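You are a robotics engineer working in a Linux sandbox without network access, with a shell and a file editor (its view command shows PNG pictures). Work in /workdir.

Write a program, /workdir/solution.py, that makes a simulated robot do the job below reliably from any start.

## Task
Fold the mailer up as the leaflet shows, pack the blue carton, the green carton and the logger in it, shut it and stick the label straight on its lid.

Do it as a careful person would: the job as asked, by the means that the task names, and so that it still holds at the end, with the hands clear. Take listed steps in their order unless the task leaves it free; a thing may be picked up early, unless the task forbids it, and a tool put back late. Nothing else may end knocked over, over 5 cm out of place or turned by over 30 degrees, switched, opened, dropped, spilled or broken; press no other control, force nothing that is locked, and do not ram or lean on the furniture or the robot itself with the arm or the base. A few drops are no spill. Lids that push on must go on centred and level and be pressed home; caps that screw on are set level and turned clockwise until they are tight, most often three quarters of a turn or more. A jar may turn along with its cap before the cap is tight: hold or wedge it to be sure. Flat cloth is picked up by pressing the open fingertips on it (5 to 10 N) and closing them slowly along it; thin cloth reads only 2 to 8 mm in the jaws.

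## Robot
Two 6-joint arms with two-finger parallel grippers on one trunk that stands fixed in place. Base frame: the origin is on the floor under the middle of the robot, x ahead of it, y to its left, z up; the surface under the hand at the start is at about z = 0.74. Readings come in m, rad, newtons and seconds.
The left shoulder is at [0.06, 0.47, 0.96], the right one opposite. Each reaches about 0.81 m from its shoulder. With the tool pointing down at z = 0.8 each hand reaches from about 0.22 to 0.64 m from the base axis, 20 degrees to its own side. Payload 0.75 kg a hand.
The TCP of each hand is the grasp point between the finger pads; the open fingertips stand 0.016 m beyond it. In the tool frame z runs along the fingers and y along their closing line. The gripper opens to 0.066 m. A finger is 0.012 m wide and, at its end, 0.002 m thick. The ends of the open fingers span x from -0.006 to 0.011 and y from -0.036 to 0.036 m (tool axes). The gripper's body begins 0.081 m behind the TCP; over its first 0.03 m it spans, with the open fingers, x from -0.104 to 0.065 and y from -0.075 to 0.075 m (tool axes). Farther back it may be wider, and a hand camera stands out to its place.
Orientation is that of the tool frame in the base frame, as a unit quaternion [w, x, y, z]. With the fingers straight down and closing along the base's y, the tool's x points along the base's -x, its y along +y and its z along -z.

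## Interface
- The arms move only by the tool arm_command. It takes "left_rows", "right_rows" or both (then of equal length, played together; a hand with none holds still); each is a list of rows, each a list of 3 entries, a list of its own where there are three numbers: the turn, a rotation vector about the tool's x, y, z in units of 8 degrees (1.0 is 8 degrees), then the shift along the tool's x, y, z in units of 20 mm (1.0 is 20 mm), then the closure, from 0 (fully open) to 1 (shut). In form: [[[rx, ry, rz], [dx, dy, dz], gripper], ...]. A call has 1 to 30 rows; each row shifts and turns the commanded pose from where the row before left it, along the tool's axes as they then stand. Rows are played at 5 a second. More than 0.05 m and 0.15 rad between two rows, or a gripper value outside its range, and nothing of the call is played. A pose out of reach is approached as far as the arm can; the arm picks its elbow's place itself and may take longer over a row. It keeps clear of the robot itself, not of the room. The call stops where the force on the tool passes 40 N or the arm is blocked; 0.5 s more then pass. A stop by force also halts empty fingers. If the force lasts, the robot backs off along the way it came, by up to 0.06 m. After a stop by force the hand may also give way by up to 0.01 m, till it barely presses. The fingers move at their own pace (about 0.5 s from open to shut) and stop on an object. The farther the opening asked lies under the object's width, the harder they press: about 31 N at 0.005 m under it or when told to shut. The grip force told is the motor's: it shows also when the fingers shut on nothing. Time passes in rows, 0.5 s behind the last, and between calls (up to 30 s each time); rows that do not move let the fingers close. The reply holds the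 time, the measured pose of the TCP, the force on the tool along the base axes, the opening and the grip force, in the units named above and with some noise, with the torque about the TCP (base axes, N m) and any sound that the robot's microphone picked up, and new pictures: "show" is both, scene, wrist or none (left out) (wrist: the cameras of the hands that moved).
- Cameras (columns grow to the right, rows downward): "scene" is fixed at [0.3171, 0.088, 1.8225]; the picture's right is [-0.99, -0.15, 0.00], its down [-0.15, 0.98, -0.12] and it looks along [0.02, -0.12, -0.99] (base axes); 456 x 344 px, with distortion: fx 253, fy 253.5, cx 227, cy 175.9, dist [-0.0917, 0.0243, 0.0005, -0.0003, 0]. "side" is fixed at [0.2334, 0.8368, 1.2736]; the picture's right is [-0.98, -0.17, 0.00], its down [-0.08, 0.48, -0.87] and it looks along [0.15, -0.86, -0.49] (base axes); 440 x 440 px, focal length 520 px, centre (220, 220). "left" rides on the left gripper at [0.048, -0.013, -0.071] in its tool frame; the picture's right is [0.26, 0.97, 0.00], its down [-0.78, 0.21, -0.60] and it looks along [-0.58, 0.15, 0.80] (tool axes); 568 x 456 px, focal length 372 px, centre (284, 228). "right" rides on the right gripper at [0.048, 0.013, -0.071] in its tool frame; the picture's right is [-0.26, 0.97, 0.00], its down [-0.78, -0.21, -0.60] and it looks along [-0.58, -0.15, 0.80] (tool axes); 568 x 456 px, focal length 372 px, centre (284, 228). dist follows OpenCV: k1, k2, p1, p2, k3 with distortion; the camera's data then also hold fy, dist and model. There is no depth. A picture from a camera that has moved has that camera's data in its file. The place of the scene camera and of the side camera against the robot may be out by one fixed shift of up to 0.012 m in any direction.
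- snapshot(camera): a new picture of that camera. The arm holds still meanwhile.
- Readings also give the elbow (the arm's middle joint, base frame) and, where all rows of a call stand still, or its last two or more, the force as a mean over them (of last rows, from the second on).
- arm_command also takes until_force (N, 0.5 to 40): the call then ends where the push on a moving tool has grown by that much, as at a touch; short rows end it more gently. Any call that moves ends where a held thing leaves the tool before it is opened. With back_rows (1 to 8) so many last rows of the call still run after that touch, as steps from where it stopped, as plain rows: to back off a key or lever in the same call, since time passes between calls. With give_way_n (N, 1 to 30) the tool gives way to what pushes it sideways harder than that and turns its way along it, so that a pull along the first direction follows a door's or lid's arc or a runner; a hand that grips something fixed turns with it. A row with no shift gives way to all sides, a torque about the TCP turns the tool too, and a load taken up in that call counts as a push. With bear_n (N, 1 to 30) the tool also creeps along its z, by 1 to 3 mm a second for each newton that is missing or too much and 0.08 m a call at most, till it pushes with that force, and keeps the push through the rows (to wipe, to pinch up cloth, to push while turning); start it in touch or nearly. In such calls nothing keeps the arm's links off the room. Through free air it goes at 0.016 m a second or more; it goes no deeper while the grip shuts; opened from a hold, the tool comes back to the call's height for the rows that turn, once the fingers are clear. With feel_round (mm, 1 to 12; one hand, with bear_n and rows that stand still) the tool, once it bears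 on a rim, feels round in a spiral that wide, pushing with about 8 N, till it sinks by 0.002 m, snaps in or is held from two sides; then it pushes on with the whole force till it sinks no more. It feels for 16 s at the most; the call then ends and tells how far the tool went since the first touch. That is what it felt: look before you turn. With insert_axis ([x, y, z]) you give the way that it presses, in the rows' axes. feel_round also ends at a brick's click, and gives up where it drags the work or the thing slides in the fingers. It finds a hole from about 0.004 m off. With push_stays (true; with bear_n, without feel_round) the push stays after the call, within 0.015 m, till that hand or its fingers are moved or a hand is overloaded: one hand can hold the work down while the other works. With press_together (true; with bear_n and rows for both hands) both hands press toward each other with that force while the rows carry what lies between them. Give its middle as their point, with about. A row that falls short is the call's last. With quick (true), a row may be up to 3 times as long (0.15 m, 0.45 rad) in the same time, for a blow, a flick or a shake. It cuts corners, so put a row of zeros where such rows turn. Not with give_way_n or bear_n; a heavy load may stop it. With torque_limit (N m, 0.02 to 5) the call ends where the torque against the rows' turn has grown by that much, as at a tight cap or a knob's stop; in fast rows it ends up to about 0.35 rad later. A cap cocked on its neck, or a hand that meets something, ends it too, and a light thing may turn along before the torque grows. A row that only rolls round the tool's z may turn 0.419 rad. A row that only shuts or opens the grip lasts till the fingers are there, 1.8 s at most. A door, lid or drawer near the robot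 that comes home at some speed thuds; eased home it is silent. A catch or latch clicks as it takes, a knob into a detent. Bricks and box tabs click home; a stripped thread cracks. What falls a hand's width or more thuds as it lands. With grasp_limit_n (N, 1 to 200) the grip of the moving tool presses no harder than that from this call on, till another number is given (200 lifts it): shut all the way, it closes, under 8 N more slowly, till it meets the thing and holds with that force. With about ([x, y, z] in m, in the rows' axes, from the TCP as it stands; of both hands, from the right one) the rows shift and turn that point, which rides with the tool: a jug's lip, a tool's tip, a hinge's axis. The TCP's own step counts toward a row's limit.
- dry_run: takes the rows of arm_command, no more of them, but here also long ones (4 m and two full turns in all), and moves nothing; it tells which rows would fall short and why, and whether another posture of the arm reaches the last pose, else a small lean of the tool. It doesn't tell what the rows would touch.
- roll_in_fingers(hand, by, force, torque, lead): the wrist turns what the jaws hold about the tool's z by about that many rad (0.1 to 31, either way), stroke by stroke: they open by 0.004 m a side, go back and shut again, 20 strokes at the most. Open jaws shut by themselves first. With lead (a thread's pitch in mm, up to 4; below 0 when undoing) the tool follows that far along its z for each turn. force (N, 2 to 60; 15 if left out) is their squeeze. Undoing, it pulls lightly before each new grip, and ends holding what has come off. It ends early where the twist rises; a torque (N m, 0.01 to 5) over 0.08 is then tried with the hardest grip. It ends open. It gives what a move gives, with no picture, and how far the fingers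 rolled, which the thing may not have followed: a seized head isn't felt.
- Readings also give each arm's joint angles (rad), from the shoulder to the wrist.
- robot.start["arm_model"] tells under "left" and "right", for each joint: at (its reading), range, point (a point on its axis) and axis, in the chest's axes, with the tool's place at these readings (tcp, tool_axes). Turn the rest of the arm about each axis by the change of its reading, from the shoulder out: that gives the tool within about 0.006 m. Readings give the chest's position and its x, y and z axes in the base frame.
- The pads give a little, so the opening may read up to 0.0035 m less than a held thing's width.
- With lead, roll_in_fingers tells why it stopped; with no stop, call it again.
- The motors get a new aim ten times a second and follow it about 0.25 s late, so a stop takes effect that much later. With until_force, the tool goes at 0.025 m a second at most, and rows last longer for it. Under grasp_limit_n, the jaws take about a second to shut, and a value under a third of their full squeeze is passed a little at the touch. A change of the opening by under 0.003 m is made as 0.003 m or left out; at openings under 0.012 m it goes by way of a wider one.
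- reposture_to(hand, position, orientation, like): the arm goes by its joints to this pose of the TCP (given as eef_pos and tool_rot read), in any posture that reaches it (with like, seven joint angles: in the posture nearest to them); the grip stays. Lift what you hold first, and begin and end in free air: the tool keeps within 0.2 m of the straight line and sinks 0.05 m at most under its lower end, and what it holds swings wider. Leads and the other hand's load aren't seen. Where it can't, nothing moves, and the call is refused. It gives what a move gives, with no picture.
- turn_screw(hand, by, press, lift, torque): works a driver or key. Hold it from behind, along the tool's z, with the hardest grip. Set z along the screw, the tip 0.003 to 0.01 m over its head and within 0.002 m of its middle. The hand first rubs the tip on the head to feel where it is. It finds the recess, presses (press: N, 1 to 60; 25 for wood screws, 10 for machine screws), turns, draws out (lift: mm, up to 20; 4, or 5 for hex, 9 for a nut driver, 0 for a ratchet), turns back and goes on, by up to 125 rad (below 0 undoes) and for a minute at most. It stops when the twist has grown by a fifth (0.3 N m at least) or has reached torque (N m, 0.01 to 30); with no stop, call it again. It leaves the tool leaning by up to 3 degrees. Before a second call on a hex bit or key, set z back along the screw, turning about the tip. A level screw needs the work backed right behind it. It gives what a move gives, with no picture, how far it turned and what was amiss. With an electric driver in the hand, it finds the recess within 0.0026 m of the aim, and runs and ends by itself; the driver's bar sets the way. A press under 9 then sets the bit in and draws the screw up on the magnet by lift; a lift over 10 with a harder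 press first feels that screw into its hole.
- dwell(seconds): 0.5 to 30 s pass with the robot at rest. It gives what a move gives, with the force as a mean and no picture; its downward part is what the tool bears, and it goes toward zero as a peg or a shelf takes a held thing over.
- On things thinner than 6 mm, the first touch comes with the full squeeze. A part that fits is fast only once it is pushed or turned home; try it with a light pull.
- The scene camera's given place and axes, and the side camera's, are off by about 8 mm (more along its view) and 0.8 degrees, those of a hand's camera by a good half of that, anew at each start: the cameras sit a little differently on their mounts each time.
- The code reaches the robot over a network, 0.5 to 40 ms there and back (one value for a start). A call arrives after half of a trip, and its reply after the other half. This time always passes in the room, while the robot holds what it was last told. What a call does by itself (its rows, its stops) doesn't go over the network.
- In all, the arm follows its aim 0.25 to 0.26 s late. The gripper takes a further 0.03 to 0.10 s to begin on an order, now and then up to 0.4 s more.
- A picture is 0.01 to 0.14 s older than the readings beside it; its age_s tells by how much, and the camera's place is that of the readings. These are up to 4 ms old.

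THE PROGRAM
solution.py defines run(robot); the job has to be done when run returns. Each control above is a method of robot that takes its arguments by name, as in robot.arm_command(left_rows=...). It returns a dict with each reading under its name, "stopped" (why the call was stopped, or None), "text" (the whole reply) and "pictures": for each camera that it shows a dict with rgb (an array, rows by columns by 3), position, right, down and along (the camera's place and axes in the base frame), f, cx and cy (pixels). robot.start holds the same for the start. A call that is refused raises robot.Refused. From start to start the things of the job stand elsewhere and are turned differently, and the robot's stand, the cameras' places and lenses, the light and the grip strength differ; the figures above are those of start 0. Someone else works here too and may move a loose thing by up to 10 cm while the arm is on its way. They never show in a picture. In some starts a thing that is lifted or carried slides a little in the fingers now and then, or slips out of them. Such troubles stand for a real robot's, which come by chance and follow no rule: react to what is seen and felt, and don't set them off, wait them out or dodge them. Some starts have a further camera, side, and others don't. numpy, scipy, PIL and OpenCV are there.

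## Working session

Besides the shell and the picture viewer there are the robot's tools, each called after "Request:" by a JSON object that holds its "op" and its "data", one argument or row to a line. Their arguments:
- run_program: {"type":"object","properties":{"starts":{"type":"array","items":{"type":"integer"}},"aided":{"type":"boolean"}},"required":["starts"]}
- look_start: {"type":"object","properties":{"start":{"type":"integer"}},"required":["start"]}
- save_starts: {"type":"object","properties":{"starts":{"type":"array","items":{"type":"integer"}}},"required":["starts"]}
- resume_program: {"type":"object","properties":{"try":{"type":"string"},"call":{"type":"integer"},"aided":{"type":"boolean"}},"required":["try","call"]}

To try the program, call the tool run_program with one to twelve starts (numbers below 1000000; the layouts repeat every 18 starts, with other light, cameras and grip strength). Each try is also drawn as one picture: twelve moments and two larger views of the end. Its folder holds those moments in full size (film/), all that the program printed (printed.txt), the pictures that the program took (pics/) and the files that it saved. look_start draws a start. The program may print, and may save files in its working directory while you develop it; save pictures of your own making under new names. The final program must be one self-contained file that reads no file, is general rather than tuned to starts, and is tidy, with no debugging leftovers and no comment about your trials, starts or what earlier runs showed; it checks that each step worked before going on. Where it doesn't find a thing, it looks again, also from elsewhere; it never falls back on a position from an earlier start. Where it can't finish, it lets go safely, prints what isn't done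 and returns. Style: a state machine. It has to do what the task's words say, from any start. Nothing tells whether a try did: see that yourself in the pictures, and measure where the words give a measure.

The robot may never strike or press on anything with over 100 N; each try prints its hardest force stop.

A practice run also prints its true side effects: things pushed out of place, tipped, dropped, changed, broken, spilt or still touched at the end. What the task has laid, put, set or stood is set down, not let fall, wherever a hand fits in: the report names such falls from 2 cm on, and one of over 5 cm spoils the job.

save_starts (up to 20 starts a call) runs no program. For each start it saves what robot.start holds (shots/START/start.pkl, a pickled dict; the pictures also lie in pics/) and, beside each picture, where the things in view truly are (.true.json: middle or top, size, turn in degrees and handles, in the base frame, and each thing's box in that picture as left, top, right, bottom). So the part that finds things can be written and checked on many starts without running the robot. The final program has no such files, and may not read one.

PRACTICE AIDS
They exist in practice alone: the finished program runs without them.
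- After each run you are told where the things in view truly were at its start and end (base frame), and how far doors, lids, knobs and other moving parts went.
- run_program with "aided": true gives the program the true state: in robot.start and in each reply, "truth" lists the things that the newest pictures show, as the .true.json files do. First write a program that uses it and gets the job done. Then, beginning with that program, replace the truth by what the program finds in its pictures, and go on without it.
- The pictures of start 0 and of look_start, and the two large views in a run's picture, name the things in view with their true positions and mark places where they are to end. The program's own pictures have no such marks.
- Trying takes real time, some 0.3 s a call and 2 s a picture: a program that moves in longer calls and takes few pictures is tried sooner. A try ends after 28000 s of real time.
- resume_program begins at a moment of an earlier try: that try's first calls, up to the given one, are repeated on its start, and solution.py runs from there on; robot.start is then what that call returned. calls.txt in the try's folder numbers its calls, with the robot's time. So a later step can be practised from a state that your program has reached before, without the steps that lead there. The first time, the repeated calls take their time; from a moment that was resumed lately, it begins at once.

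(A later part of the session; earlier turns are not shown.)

```bash
cd /workdir && cat dev/p1_base.py dev/p2_arm.py
```

```text
import cv2
import numpy as np
from scipy.optimize import least_squares
from scipy.spatial.transform import Rotation

HANDS = ('left', 'right')
SIDE = {'left': 1, 'right': -1}
OTHER = {'left': 'right', 'right': 'left'}
X, Y, Z = np.eye(3)
DOWN = np.diag([-1.0, 1.0, -1.0])
TABLE = 0.74
CARD = 0.0028
OPEN = 0.066
TIP = 0.016


class Trouble(Exception):
    """A step did not work and cannot be mended."""


# ---------------------------------------------------------------- geometry

def unit(v):
    v = np.asarray(v, float)
    return v / np.linalg.norm(v)


def from_rotvec(v):
    return cv2.Rodrigues(np.asarray(v, float))[0]


def to_rotvec(R):
    return Rotation.from_matrix(R).as_rotvec()


def from_quat(q):
    return Rotation.from_quat([q[1], q[2], q[3], q[0]]).as_matrix()


def rot(axis, degrees):
    return from_rotvec(unit(axis) * np.radians(degrees))


def frame(z, y):
    """Tool orientation with the fingers along z and the closing line as near to y as it can be."""
    z = unit(z)
    y = unit(np.asarray(y, float) - z * np.dot(y, z))
    return np.column_stack([np.cross(y, z), y, z])


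def wrap(degrees, period=360.0):
    return (degrees + period / 2) % period - period / 2


def mm(*values):
    return np.array(values, float) / 1000


# ---------------------------------------------------------------- the blank

def make_blank():
    """Each panel's parent, a point and the axis of its crease, and its outline on the flat blank.

    The mailer's frame has u toward the lid, v to the left and its origin under the middle of the floor.
    """
    def mirrored(half):
        return half + [(u, -v) for u, v in reversed(half)]

    panels = {
        'floor': (None, (0, 0), (0, 1), mirrored([(-54, 95.8), (54, 95.8)])),
        'front': ('floor', (-54, 0), (0, 1),
                  mirrored([(-54, 92.4), (-108.8, 92.4), (-108.8, 12), (-101, 8.5), (-98, 3)])),
        'back': ('floor', (54, 0), (0, -1), mirrored([(54, 92.4), (108.9, 92.4)])),
        'lid': ('back', (108.9, 0), (0, -1), mirrored([(108.9, 84.4), (214.3, 84.4)])),
        'tuck': ('lid', (214.3, 0), (0, -1),
                 mirrored([(214.3, 80), (240, 80), (249, 78), (256, 73), (261, 66), (263, 58)]))}
    ear = [(56.8, 92.4), (56.8, 138), (61, 142), (91, 142), (105.3, 118), (107, 92.4)]
    wing = [(112, 84.4), (114, 93), (121, 104), (137, 119), (156.5, 130), (191, 130), (207, 84.4)]
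    inner = [(51, 157.4), (48.5, 210.6), (38, 210.6), (36.5, 213.4), (20, 213.4), (18.5, 210.6)]
    for side, s in SIDE.items():
        for name, parent, v, outline in (
                ('back ear', 'back', 92.4, ear),
                ('front ear', 'front', 92.4, [(-u, v) for u, v in ear]),
                ('wing', 'lid', 84.4, wing),
                ('outer', 'floor', 95.8, [(-55, 95.8), (55, 95.8), (55, 150.8), (-55, 150.8)]),
                ('top', side + ' outer', 150.8, [(-51, 150.8), (51, 150.8), (51, 157.4), (-51, 157.4)]),
                ('inner', side + ' top', 157.4, inner + [(-u, v) for u, v in reversed(inner)])):
            panels[side + ' ' + name] = (parent, (0, s * v), (s, 0), [(u, s * v) for u, v in outline])
    half = CARD * 500
    return {name: (parent, mm(*point, half), np.array([*axis, 0.0]), np.array([mm(u, v, half) for u, v in outline]))
            for name, (parent, point, axis, outline) in panels.items()}


BLANK = make_blank()


def panel_poses(angles):
    """Turn and shift that take each panel from the flat blank to its place, for crease angles in degrees."""
    poses = {'floor': (np.eye(3), np.zeros(3))}
    for name, (parent, point, axis, _) in BLANK.items():
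        if parent:
            R, t = poses[parent]
            fold = from_rotvec(axis * np.radians(angles.get(name, 0.0)))
            poses[name] = (R @ fold, t + R @ (point - fold @ point))
    return poses


def outline_samples(outline, step=0.005):
    """Points along an outline, and its counter-clockwise direction at each."""
    ahead = np.roll(outline, -1, 0)
    sense = np.sign(np.cross(outline, ahead)[:, 2].sum())
    points, directions = [], []
    for a, b in zip(outline, ahead):
        count = max(1, round(np.linalg.norm(b - a) / step))
        points += [a + (b - a) * (i + 0.5) / count for i in range(count)]
        directions += [unit(b - a) * sense] * count
    return np.array(points), np.array(directions)


SAMPLES = {name: outline_samples(panel[3]) for name, panel in BLANK.items()}


# ---------------------------------------------------------------- the arms

JOINTS = [0, 1, 3, 4, 5, 6]
FRICTION = mm(2.2, 1.5, 7.2, 1.8, 2.8, 1.8)     # rad by which a joint trails its command
LOADED = mm(0.0, 1.65, 0.0, 0.0, 0.0, 0.0)      # more of that for each N m of the arm's weight
SAG = mm(0.0, 2.2, 2.0, 4.0, 2.5, 1.0)          # rad by which a joint yields to each N m of that weight
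STIFFNESS = np.array([80.0, 250, 200, 70, 60, 12])     # N m for each rad
NO_PUSH = np.zeros(3)


class Arm:
    """Kinematics of one arm, its calibration, and an estimate of the command that it holds."""

    def __init__(self, start, hand):
        model, chest = start['arm_model'][hand], np.array(start['chest position'])
        self.hand = hand
        self.at = np.array(model['at'])[JOINTS]
        self.range = np.array(model['range'])[JOINTS]
        self.points = np.array(model['point'])[JOINTS] + chest
        self.axes = np.array([unit(model['axis'][i]) for i in JOINTS])
        self.tcp = np.array(model['tcp']) + chest
        self.tool = Rotation.from_matrix(np.array(model['tool_axes']).T).as_matrix()
        self.offset = np.zeros(6)
        along = unit([-0.578, SIDE[hand] * 0.153, 0.8016])
        right = unit(np.cross(along, Z))
        self.mount = (np.column_stack([right, np.cross(along, right), along]), mm(48, -SIDE[hand] * 12.7, -72))
        self.read(start)
        self.restart()
        self.opening = self.width

    def chain(self, q):
        R, t, points, axes = np.eye(3), np.zeros(3), [], []
        for point, axis, angle in zip(self.points, self.axes, q - self.at):
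            points.append(R @ point + t)
            axes.append(R @ axis)
            turn = from_rotvec(axis * angle)
            t = t + R @ (point - turn @ point)
            R = R @ turn
        return R @ self.tcp + t, R @ self.tool, np.array(points), np.array(axes)

    def solve(self, p, R, q):
        """Joint angles near q that give the pose, and by how much they miss it."""
        for _ in range(60):
            p0, R0, points, axes = self.chain(q)
            error = np.r_[p - p0, 0.2 * to_rotvec(R @ R0.T)]
            if np.linalg.norm(error) < 2e-5:
                break
            J = np.vstack([np.cross(axes, p0 - points).T, 0.2 * axes.T])
            step = J.T @ np.linalg.solve(J @ J.T + 1e-5 * np.eye(6), error)
            q = np.clip(q + step * min(1.0, 0.3 / np.abs(step).max()), self.range[:, 0], self.range[:, 1])
        return q, np.linalg.norm(error)

    def softness(self, q):
        """How far each joint sags, and how far it trails."""
        p, R, points, axes = self.chain(q)
        weights = ((1, 7.8, (points[1] + 2 * points[2]) / 3), (2, 7.4, (points[2] + points[4]) / 2),
                   (5, 8.8, 0.6 * points[4] + 0.4 * p - 0.01 * R[:, 0]))
        load = sum(w * np.cross(axes, c - points)[:, 2] * (np.arange(6) <= last) for last, w, c in weights)
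        return SAG * load, FRICTION + LOADED * np.abs(load)

    def restart(self):
        """After a stop, the command lies where the arm is."""
        self.aim, self.wound, self.command = self.q, self.q, self.q + self.softness(self.q)[0]
        self.lean, self.push, self.trust, self.planted = np.zeros(6), NO_PUSH, 0, False

    def read(self, reply):
        hand = self.hand
        self.q = self.solve(np.array(reply[hand + '_eef_pos']), from_quat(reply[hand + '_tool_rot']),
                            np.array(reply[hand + '_joint angles'])[JOINTS])[0]
        self.width = reply[hand + '_gripper_width']
        self.force = np.array(reply[hand + '_wrist_force'])

    def pose(self):
        """Where the tool truly is."""
        return self.chain(self.q + self.offset)[:2]

    def aimed(self):
        """Where the tool was last sent."""
        return self.chain(self.aim + self.offset)[:2]

    def camera(self):
        p, R = self.pose()
        return R @ self.mount[0], p + R @ self.mount[1]

    def settle(self, before):
        """After a move through free air, the joints' friction tells where the command must lie."""
        sag, friction = self.softness(self.q)
        self.trust += 1
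        lag = self.command - sag - self.q
        sliding = (np.abs(self.q - before) > 0.002) & (np.abs(self.lean) > 0.9)
        lag += max(0.3, 1 / self.trust) * (np.where(sliding, self.lean * friction, np.clip(lag, -friction, friction)) - lag)
        self.command = self.q + sag + lag

    def rows(self, poses):
        """Rows that take the true tool through the poses, led ahead by the joints' friction, sag and push."""
        q, wound, lean, rows, plan = self.aim, self.wound, self.lean, [], []
        p0, R0 = self.chain(self.command)[:2]
        for p, R, opening, push in poses:
            q, miss = self.solve(p, R, q + self.offset)
            if miss > 0.002:
                raise Trouble(f'the {self.hand} hand cannot reach {np.round(p, 3)}')
            points, axes = self.chain(q)[2:]
            q = q - self.offset
            goal = q + np.cross(axes, p + TIP * R[:, 2] - points) @ push / STIFFNESS
            wound, lean = goal, lean if self.planted else np.clip(lean + (goal - wound) / 0.0008, -1, 1)
            sag, friction = self.softness(q)
            command = wound + lean * friction + sag
            p1, R1 = self.chain(command)[:2]
            rows.append([(to_rotvec(R0.T @ R1) / np.radians(8)).tolist(), (R0.T @ (p1 - p0) / 0.02).tolist(),
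                         float(np.clip(1 - opening / OPEN, 0, 1))])
            plan.append((q, wound, command, lean, push))
            p0, R0 = p1, R1
        return rows, plan


class Body:
    """Both arms and the cameras."""

    def __init__(self, robot):
        self.robot = robot
        self.arms = {hand: Arm(robot.start, hand) for hand in HANDS}
        self.fixed = {name: camera_pose(picture) for name, picture in robot.start['pictures'].items()
                      if name not in HANDS}
        self.reply = robot.start

    def take(self, reply):
        self.reply = reply
        for arm in self.arms.values():
            arm.read(reply)

    def move(self, ways, step=0.025, turn=0.11, touching=False, rest=0, **options):
        """Take the hands, in step, through their waypoints: position, orientation, opening and, if any, push."""
        poses = {hand: [] for hand in ways}
        now = {hand: (*self.arms[hand].aimed(), self.arms[hand].opening, self.arms[hand].push) for hand in ways}
        for k in range(max(len(way) for way in ways.values())):
            goal = {hand: [a if b is None else b for a, b in zip(now[hand], (*way[min(k, len(way) - 1)], NO_PUSH))]
                    for hand, way in ways.items()}
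            turns = {hand: to_rotvec(goal[hand][1] @ now[hand][1].T) for hand in ways}
            count = max(1, *(int(np.ceil(max(np.linalg.norm(goal[hand][0] - now[hand][0]) / step,
                                             np.linalg.norm(goal[hand][3] - now[hand][3]) / 4,
                                             np.linalg.norm(turns[hand]) / turn) - 0.1)) for hand in ways))
            for hand in ways:
                (p0, R0, w0, f0), (p1, _, w1, f1) = now[hand], goal[hand]
                poses[hand] += [(p0 + (p1 - p0) * t, from_rotvec(turns[hand] * t) @ R0, w0 + (w1 - w0) * t, f0 + (f1 - f0) * t)
                                for t in np.arange(1, count + 1) / count]
            now = goal
        plans = {hand: self.arms[hand].rows(poses[hand] + poses[hand][-1:] * rest) for hand in ways}
        total = len(next(iter(plans.values()))[0])
        for first in range(0, total, 30):
            last = min(first + 30, total)
            before = {hand: self.arms[hand].q for hand in ways}
            self.take(self.robot.arm_command(**{hand + '_rows': plans[hand][0][first:last] for hand in ways},
                                             show='none', **options))
            cut = self.reply['stopped'] or 'out of reach' in self.reply['text']
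            for hand in ways:
                arm = self.arms[hand]
                arm.aim, arm.wound, arm.command, arm.lean, arm.push = plans[hand][1][last - 1]
                arm.opening = now[hand][2]
                if not (cut or touching or arm.push.any()) and last == total:
                    arm.settle(before[hand])
            if cut:
                for hand in HANDS if self.reply['stopped'] else ways:
                    self.arms[hand].restart()
                return False
        return True

    def look(self, name):
        """A new picture, with the camera's calibrated pose."""
        picture = prepare(self.robot.snapshot(camera=name)['pictures'][name])
        picture['name'] = name
        if name in HANDS:
            picture['q'] = self.arms[name].q
        picture['pose'] = self.arms[name].camera() if name in HANDS else self.fixed[name]
        return picture
```

```bash
cd /workdir && cat dev/exp0.py dev/exp1.py dev/exp2.py dev/e24.py dev/devjob.py; cat mkx.sh ck.sh
```

```text
def PARK(h): return (np.array([0.27,SIDE[h]*0.36,1.02]),DOWN,OPEN)
def view_pose(arm,target,dist,lean,pitch,roll):
    s=SIDE[arm.hand]; R=rot(X,-s*lean)@rot(Y,pitch)@DOWN@rot(Z,-s*roll)
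    look=R@arm.mount[0]@unit([0,-0.2,1])
    return target-look*dist-R@arm.mount[1],R,OPEN
def survey(b):
    b.move({h:[(b.arms[h].pose()[0]*[1,1,0]+[0,0,1.02],None,None),PARK(h)] for h in HANDS})
    pics=[b.look(n) for n in b.fixed]
    place,share=find_flat_blank(pics[0]); print('coarse',place*[1000,1000,1],share)
    for h in HANDS:
        s=SIDE[h]; M=rot(Z,place[2]); c=np.array([*place[:2],TABLE])
        for u,v,dist,lean,pitch,roll in ((60,90,0.30,0,0,0),(30,110,0.24,10,20,35),(70,60,0.27,35,-10,-30),(40,60,0.25,45,25,0),(20,100,0.22,20,10,-60)):
            t=c+M@mm(u,s*v,0)
            for k in range(10):
                W=view_pose(b.arms[h],t+[0,s*0.02*k,0],dist,lean,pitch,roll); q,miss=b.arms[h].solve(W[0],W[1],b.arms[h].q)
                if miss<1e-3 and q[2]>0.7: break
            b.move({h:[W]}); pics.append(b.look(h))
        b.move({h:[PARK(h)]})
    t=time.time(); place=calibrate(b,pics,place); print('place',place*[1000,1000,1],time.time()-t)
    for h in HANDS: print(h,np.degrees(b.arms[h].offset),b.arms[h].mount[1]*1000)
    return place,pics

class Ex:
    def __init__(s,b,place): s.b=b; s.place=np.array(place)
    @property
    def M(s): return rot(Z,s.place[2])
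    def P(s,u,v,z): return np.array([*s.place[:2],TABLE])+s.M@mm(u,v,z)
    def W(s,pt,R,finger=0,w=0.):
        R=s.M@R; return s.P(*pt[:3])-R@[0.0023,finger*(w/2+0.001),0.016],R,w,(s.M@np.array(pt[3:],float) if len(pt)>3 else NO_PUSH)
    def tip(s,h,finger=0):
        a=s.b.arms[h]; p,R=a.pose(); return 1000*s.M.T@(p+R@[0.0023,finger*(a.width/2+0.001),0.016]-s.P(0,0,0))
    def go(s,h,pts,R,finger=0,w=0.,say=False,**kw):
        ok=s.b.move({h:[s.W(p,R,finger,w) for p in pts]},**kw)
        if say: print('  ',s.b.robot.n,h[0],np.array(pts[-1],float),'->',s.tip(h,finger),'F',s.b.arms[h].force,s.b.arms[h].width,s.b.reply[h+'_gripper_force'])
        return ok
    def tcp(s,h):
        return 1000*s.M.T@(s.b.arms[h].pose()[0]-s.P(0,0,0))
    def shift(s,h,d,w=None,R=None,say=True,**kw):
        a=s.b.arms[h]; ok=s.b.move({h:[(a.aimed()[0]+s.M@mm(*d),None if R is None else s.M@R,w)]},**kw)
        if say: print('  ',s.b.robot.n,h[0],'by',d,'tips',s.tip(h,-1),s.tip(h,1),'F',a.force,a.width,s.b.reply[h+'_gripper_force'])
        return ok
    def see(s,*cams,tag=''):
        pics=[s.b.look(c) for c in cams]; report(s.b.robot,tag); return pics
    def sync(s):
        m=s.b.robot.truth['mailer']; s.place=np.array([*m['centre'][:2],m['yaw']+90.])
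def dr(a): return np.cos(np.radians(a)),np.sin(np.radians(a))
def now(b,n): return b.robot.truth['mailer '+n]['now']
def dr(a): return np.cos(np.radians(a)),np.sin(np.radians(a))
def now(b,n): return b.robot.truth['mailer '+n]['now']
class E2:
    def __init__(s,b,place): s.b=b; s.place=np.array(place,float)
    def W(s,hand,tip,tilt,opening=0.0,finger=0,place=None):
        place=s.place if place is None else place
        S=np.diag([1.0,SIDE[hand],1.0]); M=rot(Z,place[2])
        R=M@S@rot(Y,-(tilt[3] if len(tilt)>3 else 0))@rot(X,-tilt[0])@rot(Y,-tilt[1])@DOWN@rot(Z,tilt[2])@S
        return np.array([*place[:2],TABLE])+M@S@mm(*tip[:3])-R@[0.0023,SIDE[hand]*finger*(opening/2+0.001),TIP],R,opening,(M@S@np.array(tip[3:],float) if len(tip)>3 else NO_PUSH)
    def tip(s,h,finger=0):
        a=s.b.arms[h]; p,R=a.pose(); return 1000*(rot(Z,s.place[2]).T@(p+R@[0.0023,SIDE[h]*finger*(a.width/2+0.001),TIP]-[*s.place[:2],TABLE]))*[1,SIDE[h],1]
    def go(s,h,pts,tilt,w=0.,finger=0,say=True,**kw):
        if not isinstance(tilt,list): tilt=[tilt]*len(pts)
        ok=s.b.move({h:[s.W(h,p,t,w,finger) for p,t in zip(pts,tilt)]},**kw)
        if say: print('  ',s.b.robot.n,h[0],np.array(pts[-1],float),'->',s.tip(h,finger),'F',s.b.arms[h].force,s.b.arms[h].width)
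        return ok
    def see(s,*cams,tag=''):
        pics=[s.b.look(c) for c in cams]; report(s.b.robot,tag); return pics
    def sync(s):
        s.see('scene'); m=s.b.robot.truth['mailer']; s.place=np.array([*m['centre'][:2],m['yaw']+90.])
    def hold(s,h,u,v,tilt,f=15,w=0.,z=100):
        s.go(h,[(u,v,z),(u,v,12)],tilt,w,say=False); s.go(h,[(u,v,1),(u,v,1,0,0,-f)],tilt,w,step=0.004,touching=True)
    def up(s,*hands,z=0.1):
        s.b.move({h:[(s.b.arms[h].aimed()[0],None,None),(s.b.arms[h].aimed()[0]+[0,0,z],None,None)] for h in hands},touching=True)
    def slide(s,goal,f=6):
        def W(h,z,f,t):
            pl=s.place+(goal-s.place)*t; p,_,w,F=s.W(h,(50,80,z,0,0,-f),(0,0,0),place=pl); R=s.W(h,(0,0,0),(20,10,0),place=goal)[1]
            return p+[0,0,-TIP]-R[:,2]*TIP,R,w,F
        s.b.move({h:[W(h,100,0,0),W(h,12,0,0)] for h in HANDS})
        s.b.move({h:[W(h,1,0,0),W(h,1,f,0)] for h in HANDS},step=0.004,touching=True)
        s.b.move({h:[W(h,1,f,t) for t in np.linspace(0.1,1,10)] for h in HANDS},step=0.006,touching=True,rest=2)
        s.place=goal; print([ (s.tip(h),s.b.arms[h].force) for h in HANDS]); s.up(*HANDS,z=0.08); s.sync()

class E3(E2):
    held=None
    def hold(s,h,u,v,tilt,f=14,w=0.,z=100):
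        E2.hold(s,h,u,v,tilt,f,w,z); s.held=(h,s.W(h,(u,v,1,0,0,-f),tilt,w)); s.b.arms[h].planted=True
    def let(s,z=0.1):
        h=s.held[0]; s.held=None; s.b.arms[h].planted=False; s.up(h,z=z)
    def go(s,h,pts,tilt,w=0.,finger=0,say=True,opp=0.7,**kw):
        if not isinstance(tilt,list): tilt=[tilt]*len(pts)
        if not isinstance(w,list): w=[w]*len(pts)
        ways={h:[s.W(h,p,t,ww,finger) for p,t,ww in zip(pts,tilt,w)]}
        if s.held and s.held[0]!=h:
            o,H=s.held
            if any(W[3][:2].any() for W in ways[h]) or s.b.arms[o].push[:2].any():
                ways[o]=[(*H[:3],H[3]-opp*W[3]*[1,1,0]) for W in ways[h]]
        ok=s.b.move(ways,**kw)
        if say: print('  ',s.b.robot.n,h[0],np.array(pts[-1],float),'->',s.tip(h,finger),'F',s.b.arms[h].force,'w%.1f'%(s.b.arms[h].width*1000),*(('| H',s.tip(OTHER[h]),s.b.arms[OTHER[h]].force) if s.held else ()))
        if not ok: print('CUT')
        return ok
    def turn(s,*cams,tag=''): return s.see(*cams,tag=tag)

def tline(e,h,pts,tilts,w=0.,finger=0,cams=None,**kw):
    for p,t in zip(pts,tilts if isinstance(tilts,list) else [tilts]*len(pts)):
        e.go(h,[p],t,w,finger,touching=True,**kw); e.see(*(cams or [h]))

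def pry(e,h,edge,out,top,f=10,down=18,bias=0.3,spin=None,dwell=15):
    """edge (u,v) own side; out: 'front' or 'side'"""
    b=e.b; a=b.arms[h]; L0=2.4
    spin=(0 if out=='side' else 90) if spin is None else spin
    d=np.array({'front':[-1,0],'far':[1,0],'side':[0,1]}[out]); g=-1 if spin==0 or out=='far' else 1
    u,v=np.array(edge)+d*(3-67)
    def W(L,z,F,w,cmd):
        p,R,_,P=e.W(h,(u,v,z,0,0,-F),(L*d[1],-L*d[0],spin),w,g); return p,R,cmd,P
    def moment(): return np.array(b.reply[h+'_moment'])@np.cross(rot(Z,e.place[2])@[d[0],d[1]*SIDE[h],0],Z)
    def say(t): print('  ',b.robot.n,t,'in',e.tip(h,g),'out',e.tip(h,-g),'F',a.force,'M%.2f'%moment(),'w%.1f'%(a.width*1000),b.reply[h+'_gripper_force'])
    L=L0+bias
    b.move({h:[W(L,70,0,OPEN,OPEN),W(L,12,0,OPEN,OPEN)]})
    b.move({h:[W(L,2,0,OPEN,OPEN),W(L,2,down,OPEN,OPEN)]},step=0.003,touching=True); say('down'); a.planted=True
    for k in range(5):
        if moment()<0.1: break
        L-=0.3; b.move({h:[W(L,2,down,OPEN,OPEN)]},touching=True); say('%.1f'%L)
    b.move({h:[W(L,2,down,OPEN-0.003,0.054)]},touching=True,rest=3,grasp_limit_n=f); say('shut')
    w=a.width; a.planted=False
    b.move({h:[W(L-t,2,down,w-0.007*(1-dr(t)[0]),0.048) for t in (1,2,4,7,top/2,top)]},touching=True,turn=0.04,rest=dwell); say('top'); e.see(h)
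    p,R=a.aimed(); b.move({h:[(p,R,0.048,a.push/2),(p,R,OPEN,a.push/2)]},touching=True,rest=1)
    b.move({h:[(p,R,OPEN),(p+0.07*Z,R,OPEN)]},touching=True); e.see(h); e.sync()

def slide(s,goal,f=11,mu=0.35,spot=(50,80),tilt=(20,10,0)):
    def P(h,t): return s.W(h,(*spot,1),(0,0,0),place=s.place+(goal-s.place)*t)[0]-Z*TIP
    def W(h,z,f,t,drag=0):
        R=s.W(h,(0,0,0),tilt,place=goal)[1]
        return P(h,t)+Z*(z-1)/1000-R[:,2]*TIP,R,0.0,-f*Z+drag*f*unit(P(h,t+0.01)-P(h,t))
    s.b.move({h:[W(h,100,0,0),W(h,12,0,0)] for h in HANDS})
    s.b.move({h:[W(h,1,0,0),W(h,1,f,0)] for h in HANDS},step=0.004,touching=True)
    s.b.move({h:[W(h,1,f,t,mu) for t in np.linspace(0.1,1,10)] for h in HANDS},step=0.006,touching=True,rest=2)
    s.place=goal; print([ (s.tip(h),s.b.arms[h].force) for h in HANDS]); s.up(*HANDS,z=0.08); s.sync()
E3.slide=slide
def travel(e,ways,z=1.0):
    """joint space at height"""
    b=e.b; out={}
    for h,W in ways.items():
        a=b.arms[h]; p0,R0=a.aimed(); 
        q0=a.solve(p0*[1,1,0]+Z*max(z,p0[2]),R0,a.aim+a.offset)[0]
        best=None
        for roll in (-2,-0.7,0.7,2):
            q1,miss=a.solve(W[0]*[1,1,0]+Z*max(z,W[0][2]),W[1],np.r_[SIDE[h]*0+a.at[0]*0+q0[0],0.0,1.2,0,1.0,roll])
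            if miss<1e-3 and q1[4]>0.05 and (best is None or np.abs(q1[3:]).sum()<np.abs(best[3:]).sum()): best=q1
        if best is None: raise Trouble('no posture')
        out[h]=[(*a.chain(q0+(best-q0)*t)[:2],W[2]) for t in np.linspace(0,1,9)]+[W]
    return b.move(out,step=0.03,turn=0.12)
E3.travel=travel
def bring(e,goal,tol=(0.006,0.008,2.5),**kw):
    goal=np.array(goal,float)
    for k in range(3):
        if (np.abs(e.place-goal)<tol).all(): return
        e.slide(goal,**kw)
E3.bring=bring
def slide(s,goal,f=12,mu=0.4,spot=(-10,136),tilt=(15,0,90)):
    b=s.b; start=s.place.copy()
    def P(h,pl): return np.array([*pl[:2],TABLE])+rot(Z,pl[2])@mm(spot[0],SIDE[h]*spot[1],0)
    def W(h,z,f,pl,drag=np.zeros(3)):
        R=s.W(h,(0,0,0),tilt,place=pl)[1]
        return P(h,pl)+Z*z/1000-R@[0.0023,0,TIP],R,0.0,-f*Z+f*drag
    def tips(): return {h:b.arms[h].pose()[0]+b.arms[h].pose()[1]@[0.0023,0,TIP] for h in HANDS}
    s.travel({h:W(h,90,0,start) for h in HANDS})
    b.move({h:[W(h,12,0,start)] for h in HANDS})
    b.move({h:[W(h,2,0,start),W(h,2,f,start)] for h in HANDS},step=0.004,touching=True)
    t0=tips(); aim=start.copy(); target=goal.copy(); at=start
    for k in range(4):
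        D={h:mu*unit(P(h,goal)-P(h,at)) for h in HANDS}
        b.move({h:[W(h,2,f,aim+(target-aim)*t,D[h]) for t in (0.1,0.4,0.7,1)] for h in HANDS},step=0.008,touching=True,rest=2); aim=target.copy()
        t1=tips(); d0,d1=(t['left']-t['right'] for t in (t0,t1)); turn=np.degrees(np.arctan2(d1[1],d1[0])-np.arctan2(d0[1],d0[0]))
        c=(t1['left']+t1['right'])/2+rot(Z,turn)@(np.array([*start[:2],0])-(t0['left']+t0['right'])/2); at=np.array([c[0],c[1],start[2]+turn]); print('   slid',at*[1000,1000,1])
        if (np.abs(at-goal)<[0.003,0.004,1.2]).all(): break
        target=target+0.8*(goal-at)
    b.move({h:[W(h,2,f,at),W(h,2,0,at),W(h,90,0,at)] for h in HANDS},touching=True); s.sync()
E3.slide=slide
def lift_lid(e):
    b=e.b
    e.travel({'right':e.W('right',(15,35,110),(15,20,90)),'left':e.W('left',(163,100,110),(0,0,0),OPEN)})
    pry(e,'left',(163,130),'side',20,f=9)
    e.hold('right',15,35,(15,20,90),14); e.sync()
    h='left'; r=115; w=OPEN; g=1; T=(48,0,0)
    e.go(h,[(54+r,150,70),(54+r,142,10)],T,w,g,say=False)
    e.go(h,[(54+r,140,0),(54+r,140,-1,0,0,-3)],T,w,g,step=0.002,touching=True); z0=e.tip(h,g)[2]
    e.go(h,[(54+r,140,z0+1),(54+r,122,z0+1),(54+r,105,z0+8)],T,w,g,step=0.006,touching=True); e.see(h)
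    def arc(a,v=105): c,s=dr(a); return (54+r*c,v,1.4+r*s)
    A=(10,20,30,40,50,60,70,76)
    e.go(h,[arc(a) for a in A],[(48,0,0,0.25*a) for a in A],w,g,touching=True,step=0.012,rest=20); e.see(h,'scene')
    e.go(h,[arc(a) for a in (60,45,36)]+[arc(36,170)],[(48,0,0,0.25*a) for a in (60,45,36,36)],w,g); e.let(); e.see('side'); e.sync()
def over_back(e):
    b=e.b
    def arc(a,v=55):
        r,L,sw=(np.interp(a,(15,60,90,120,150,175),t) for t in ((180,174,170,165,150,140),(62,58,55,45,30,25),(10,4,0,-5,-15,-20)))
        c,s=dr(a); return (54+r*c,v,1.4+r*s),(L,0,90,sw)
    h='right'; a0=now(b,'back wall')-14
    p,t=arc(a0,130)
    e.travel({'left':e.W('left',(-10,190,100),(20,0,90),OPEN),'right':e.W('right',(p[0],p[1],120),t)})
    e.hold('left',-10,190,(20,0,90),16,OPEN); e.sync()
    def sweep(L,**k): P=[arc(*a) if isinstance(a,tuple) else arc(a) for a in L]; e.go(h,[p for p,t in P],[t for p,t in P],touching=True,step=0.02,**k)
    sweep([(a0,130),(a0,55),*np.linspace(a0,141,11)[1:]]); b.take(b.robot.dwell(seconds=7))
    sweep([*range(130,59,-12),(60,130)]); e.let(); e.see('side','left'); e.sync()
_slide=slide
E3.slide=lambda s,goal: _slide(s,goal,spot=(-6,165),tilt=(15,0,-90))
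U=-6
def lift(a):
    R=np.interp(a,(0,20,60,90),(114.8,113,98,95)); c,s=dr(a); H=np.interp(a,(20,50),(6,0)); V=np.interp(a,(0,6),(0,1.4))
    return (U,95.8+R*c+1.4*s,np.interp(a,(0,10),(-1.5,-2))+R*s,0,-H*c-V*s,-H*s+V*c),(np.interp(a,(0,25),(5,22)),np.interp(a,(20,70),(0,10)),0),np.interp(a,(50,90),(OPEN,0.035)),1
def over(b):
    c,s=dr(b); r=np.interp(b,(0,90),(39,46))
    return (U,95.8-r*s+1.4*c,56.4+r*c+1.4*s,0,-3*c,-3*s),(np.interp(b,(0,60,85),(22,16,6)),np.interp(b,(0,60),(10,16)),0),np.interp(b,(0,60,85),(0.035,0.03,0)),1
def down(b):
    c,s=dr(b); v=89.2-40*s+1.4*c; return (U,v,56.4+40*c+1.4*s,0,-3*c*(b<125),-3*s),(0,17,0),(np.interp(b,(90,120,150),(114,110,99))-v)/1000,-1
def roll(e,h):
    b=e.b; o=OTHER[h]; HT=(8,0,-90); T=(5,0,0)
    def sweep(f,L,**k):
        P=[f(a) for a in L]; e.go(h,[p[0] for p in P],[p[1] for p in P],[p[2] for p in P],P[0][3],touching=True,step=0.006,opp=0.5,**k); e.see(h)
    e.travel({o:e.W(o,(-10,50,110),HT,0.04),h:e.W(h,(U,217,90),T,OPEN,1)})
    e.hold(o,-10,50,HT,16,0.04); e.sync()
    e.go(h,[(U,216,10)],T,OPEN,1)
    e.go(h,[(U,216,0),(U,216,-1,0,0,-3)],T,OPEN,1,step=0.002,touching=True); z0=e.tip(h,1)[2]
    e.go(h,[(U,216,z0,0,0,-1),(U,211,z0,0,-2,-1),(U,211,z0,0,-6,0)],T,OPEN,1,step=0.002,touching=True,rest=1); e.see(h)
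    for L in ([2,4],[8,14],[20,30],[40,50,60],[70,80,90]): sweep(lift,L)
    for L in ([0,15,30],[45,60],[72,85]): sweep(over,L)
    e.see('side'); save_ck(b,e.place)
    for L in ([88],[100,110,120],[135,150],[165,176]): sweep(down,L)
    p,R=b.arms[h].aimed(); b.move({h:[(p,R,0.0)]},rest=4,touching=True); print(b.arms[h].width,b.reply[h+'_gripper_force']); e.see(h)
    b.move({h:[(p,R,0.03)]},rest=2,touching=True); e.see(h)
    b.move({h:[(p+0.08*Z,R,0.03)]}); e.let(); e.see(h,'side'); e.sync()
def run(robot):
    b,place=load_ck(robot); e=E3(b,place); e.sync()
    roll(e,'left'); save_ck(b,e.place)
import pickle, time
np.set_printoptions(linewidth=200,suppress=True,precision=1)
class Spy:
    """dev: records truth and pictures"""
    def __init__(s,robot): s.rb=robot; s.start=robot.start; s.Refused=robot.Refused; s.n=0; s.truth={}; s.fresh=set(); s.note(robot.start)
    def note(s,r):
        for t in r.get('truth') or []: s.truth[t['name']]=t; s.fresh.add(t['name'])
        if 'text' in r:
            for l in r['text'].split('\n'):
                if ': [' not in l and not l.startswith(('time_s','left_gr','right_gr','left_hand','taken')) and l.strip() and 'picture' not in l and 'stops so far' not in l: print('   >',s.n,l[:200])
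        return r
    def __getattr__(s,k):
        f=getattr(s.rb,k)
        def g(**kw):
            s.n+=1; return s.note(f(**kw))
        return g
def short(n): return n.replace('mailer ','').replace('right ','R').replace('left ','L').replace(' wall','').replace('wall ','').replace('lid wing','wing').replace('front ear','fear').replace('back ear','bear').replace(' flap','')
def report(spy,tag=''):
    m=spy.truth.get('mailer')
    if m: print(f'[{spy.n}]',tag,' '.join(f"{short(k)}={v['now']:.0f}" for k,v in sorted(spy.truth.items()) if 'now' in v and k in spy.fresh and abs(v['now'])>0.5),'|',m['centre'],m['yaw']+90,'tilt',m['tilt'])
    spy.fresh=set()
BASE_CALL=0; CKPT=None
def save_ck(b,state,tag=''):
    n=b.robot.n
    pickle.dump(dict(n=n,arms={h:a.__dict__ for h,a in b.arms.items()},fixed=b.fixed,state=state,truth=b.robot.truth),open(f'ck_{n}.pkl','wb')); print('CK',n,tag)
def load_ck(robot):
    import base64,zlib
    d=pickle.loads(zlib.decompress(base64.b64decode(CKPT))); spy=Spy(robot); spy.n=d['n']; spy.truth=d['truth']
    b=Body.__new__(Body); b.robot=spy; b.fixed=d['fixed']; b.reply=robot.start; b.arms={}
    for h,v in d['arms'].items(): a=Arm.__new__(Arm); a.planted=False; a.__dict__.update(v); b.arms[h]=a
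    return b,d['state']
#!/bin/sh
cd /workdir/dev; cat p1_base.py p2_arm.py p3_see.py devjob.py exp0.py exp1.py "$@" > ../solution.py
#!/bin/sh
# ck.sh runs/xxx N : embed checkpoint in solution.py
python3 -c "
import base64,zlib,sys
open('/workdir/solution.py','a').write('\nCKPT=%r\n'%base64.b64encode(zlib.compress(open('/workdir/$1/ck_$2.pkl','rb').read())).decode())"
```

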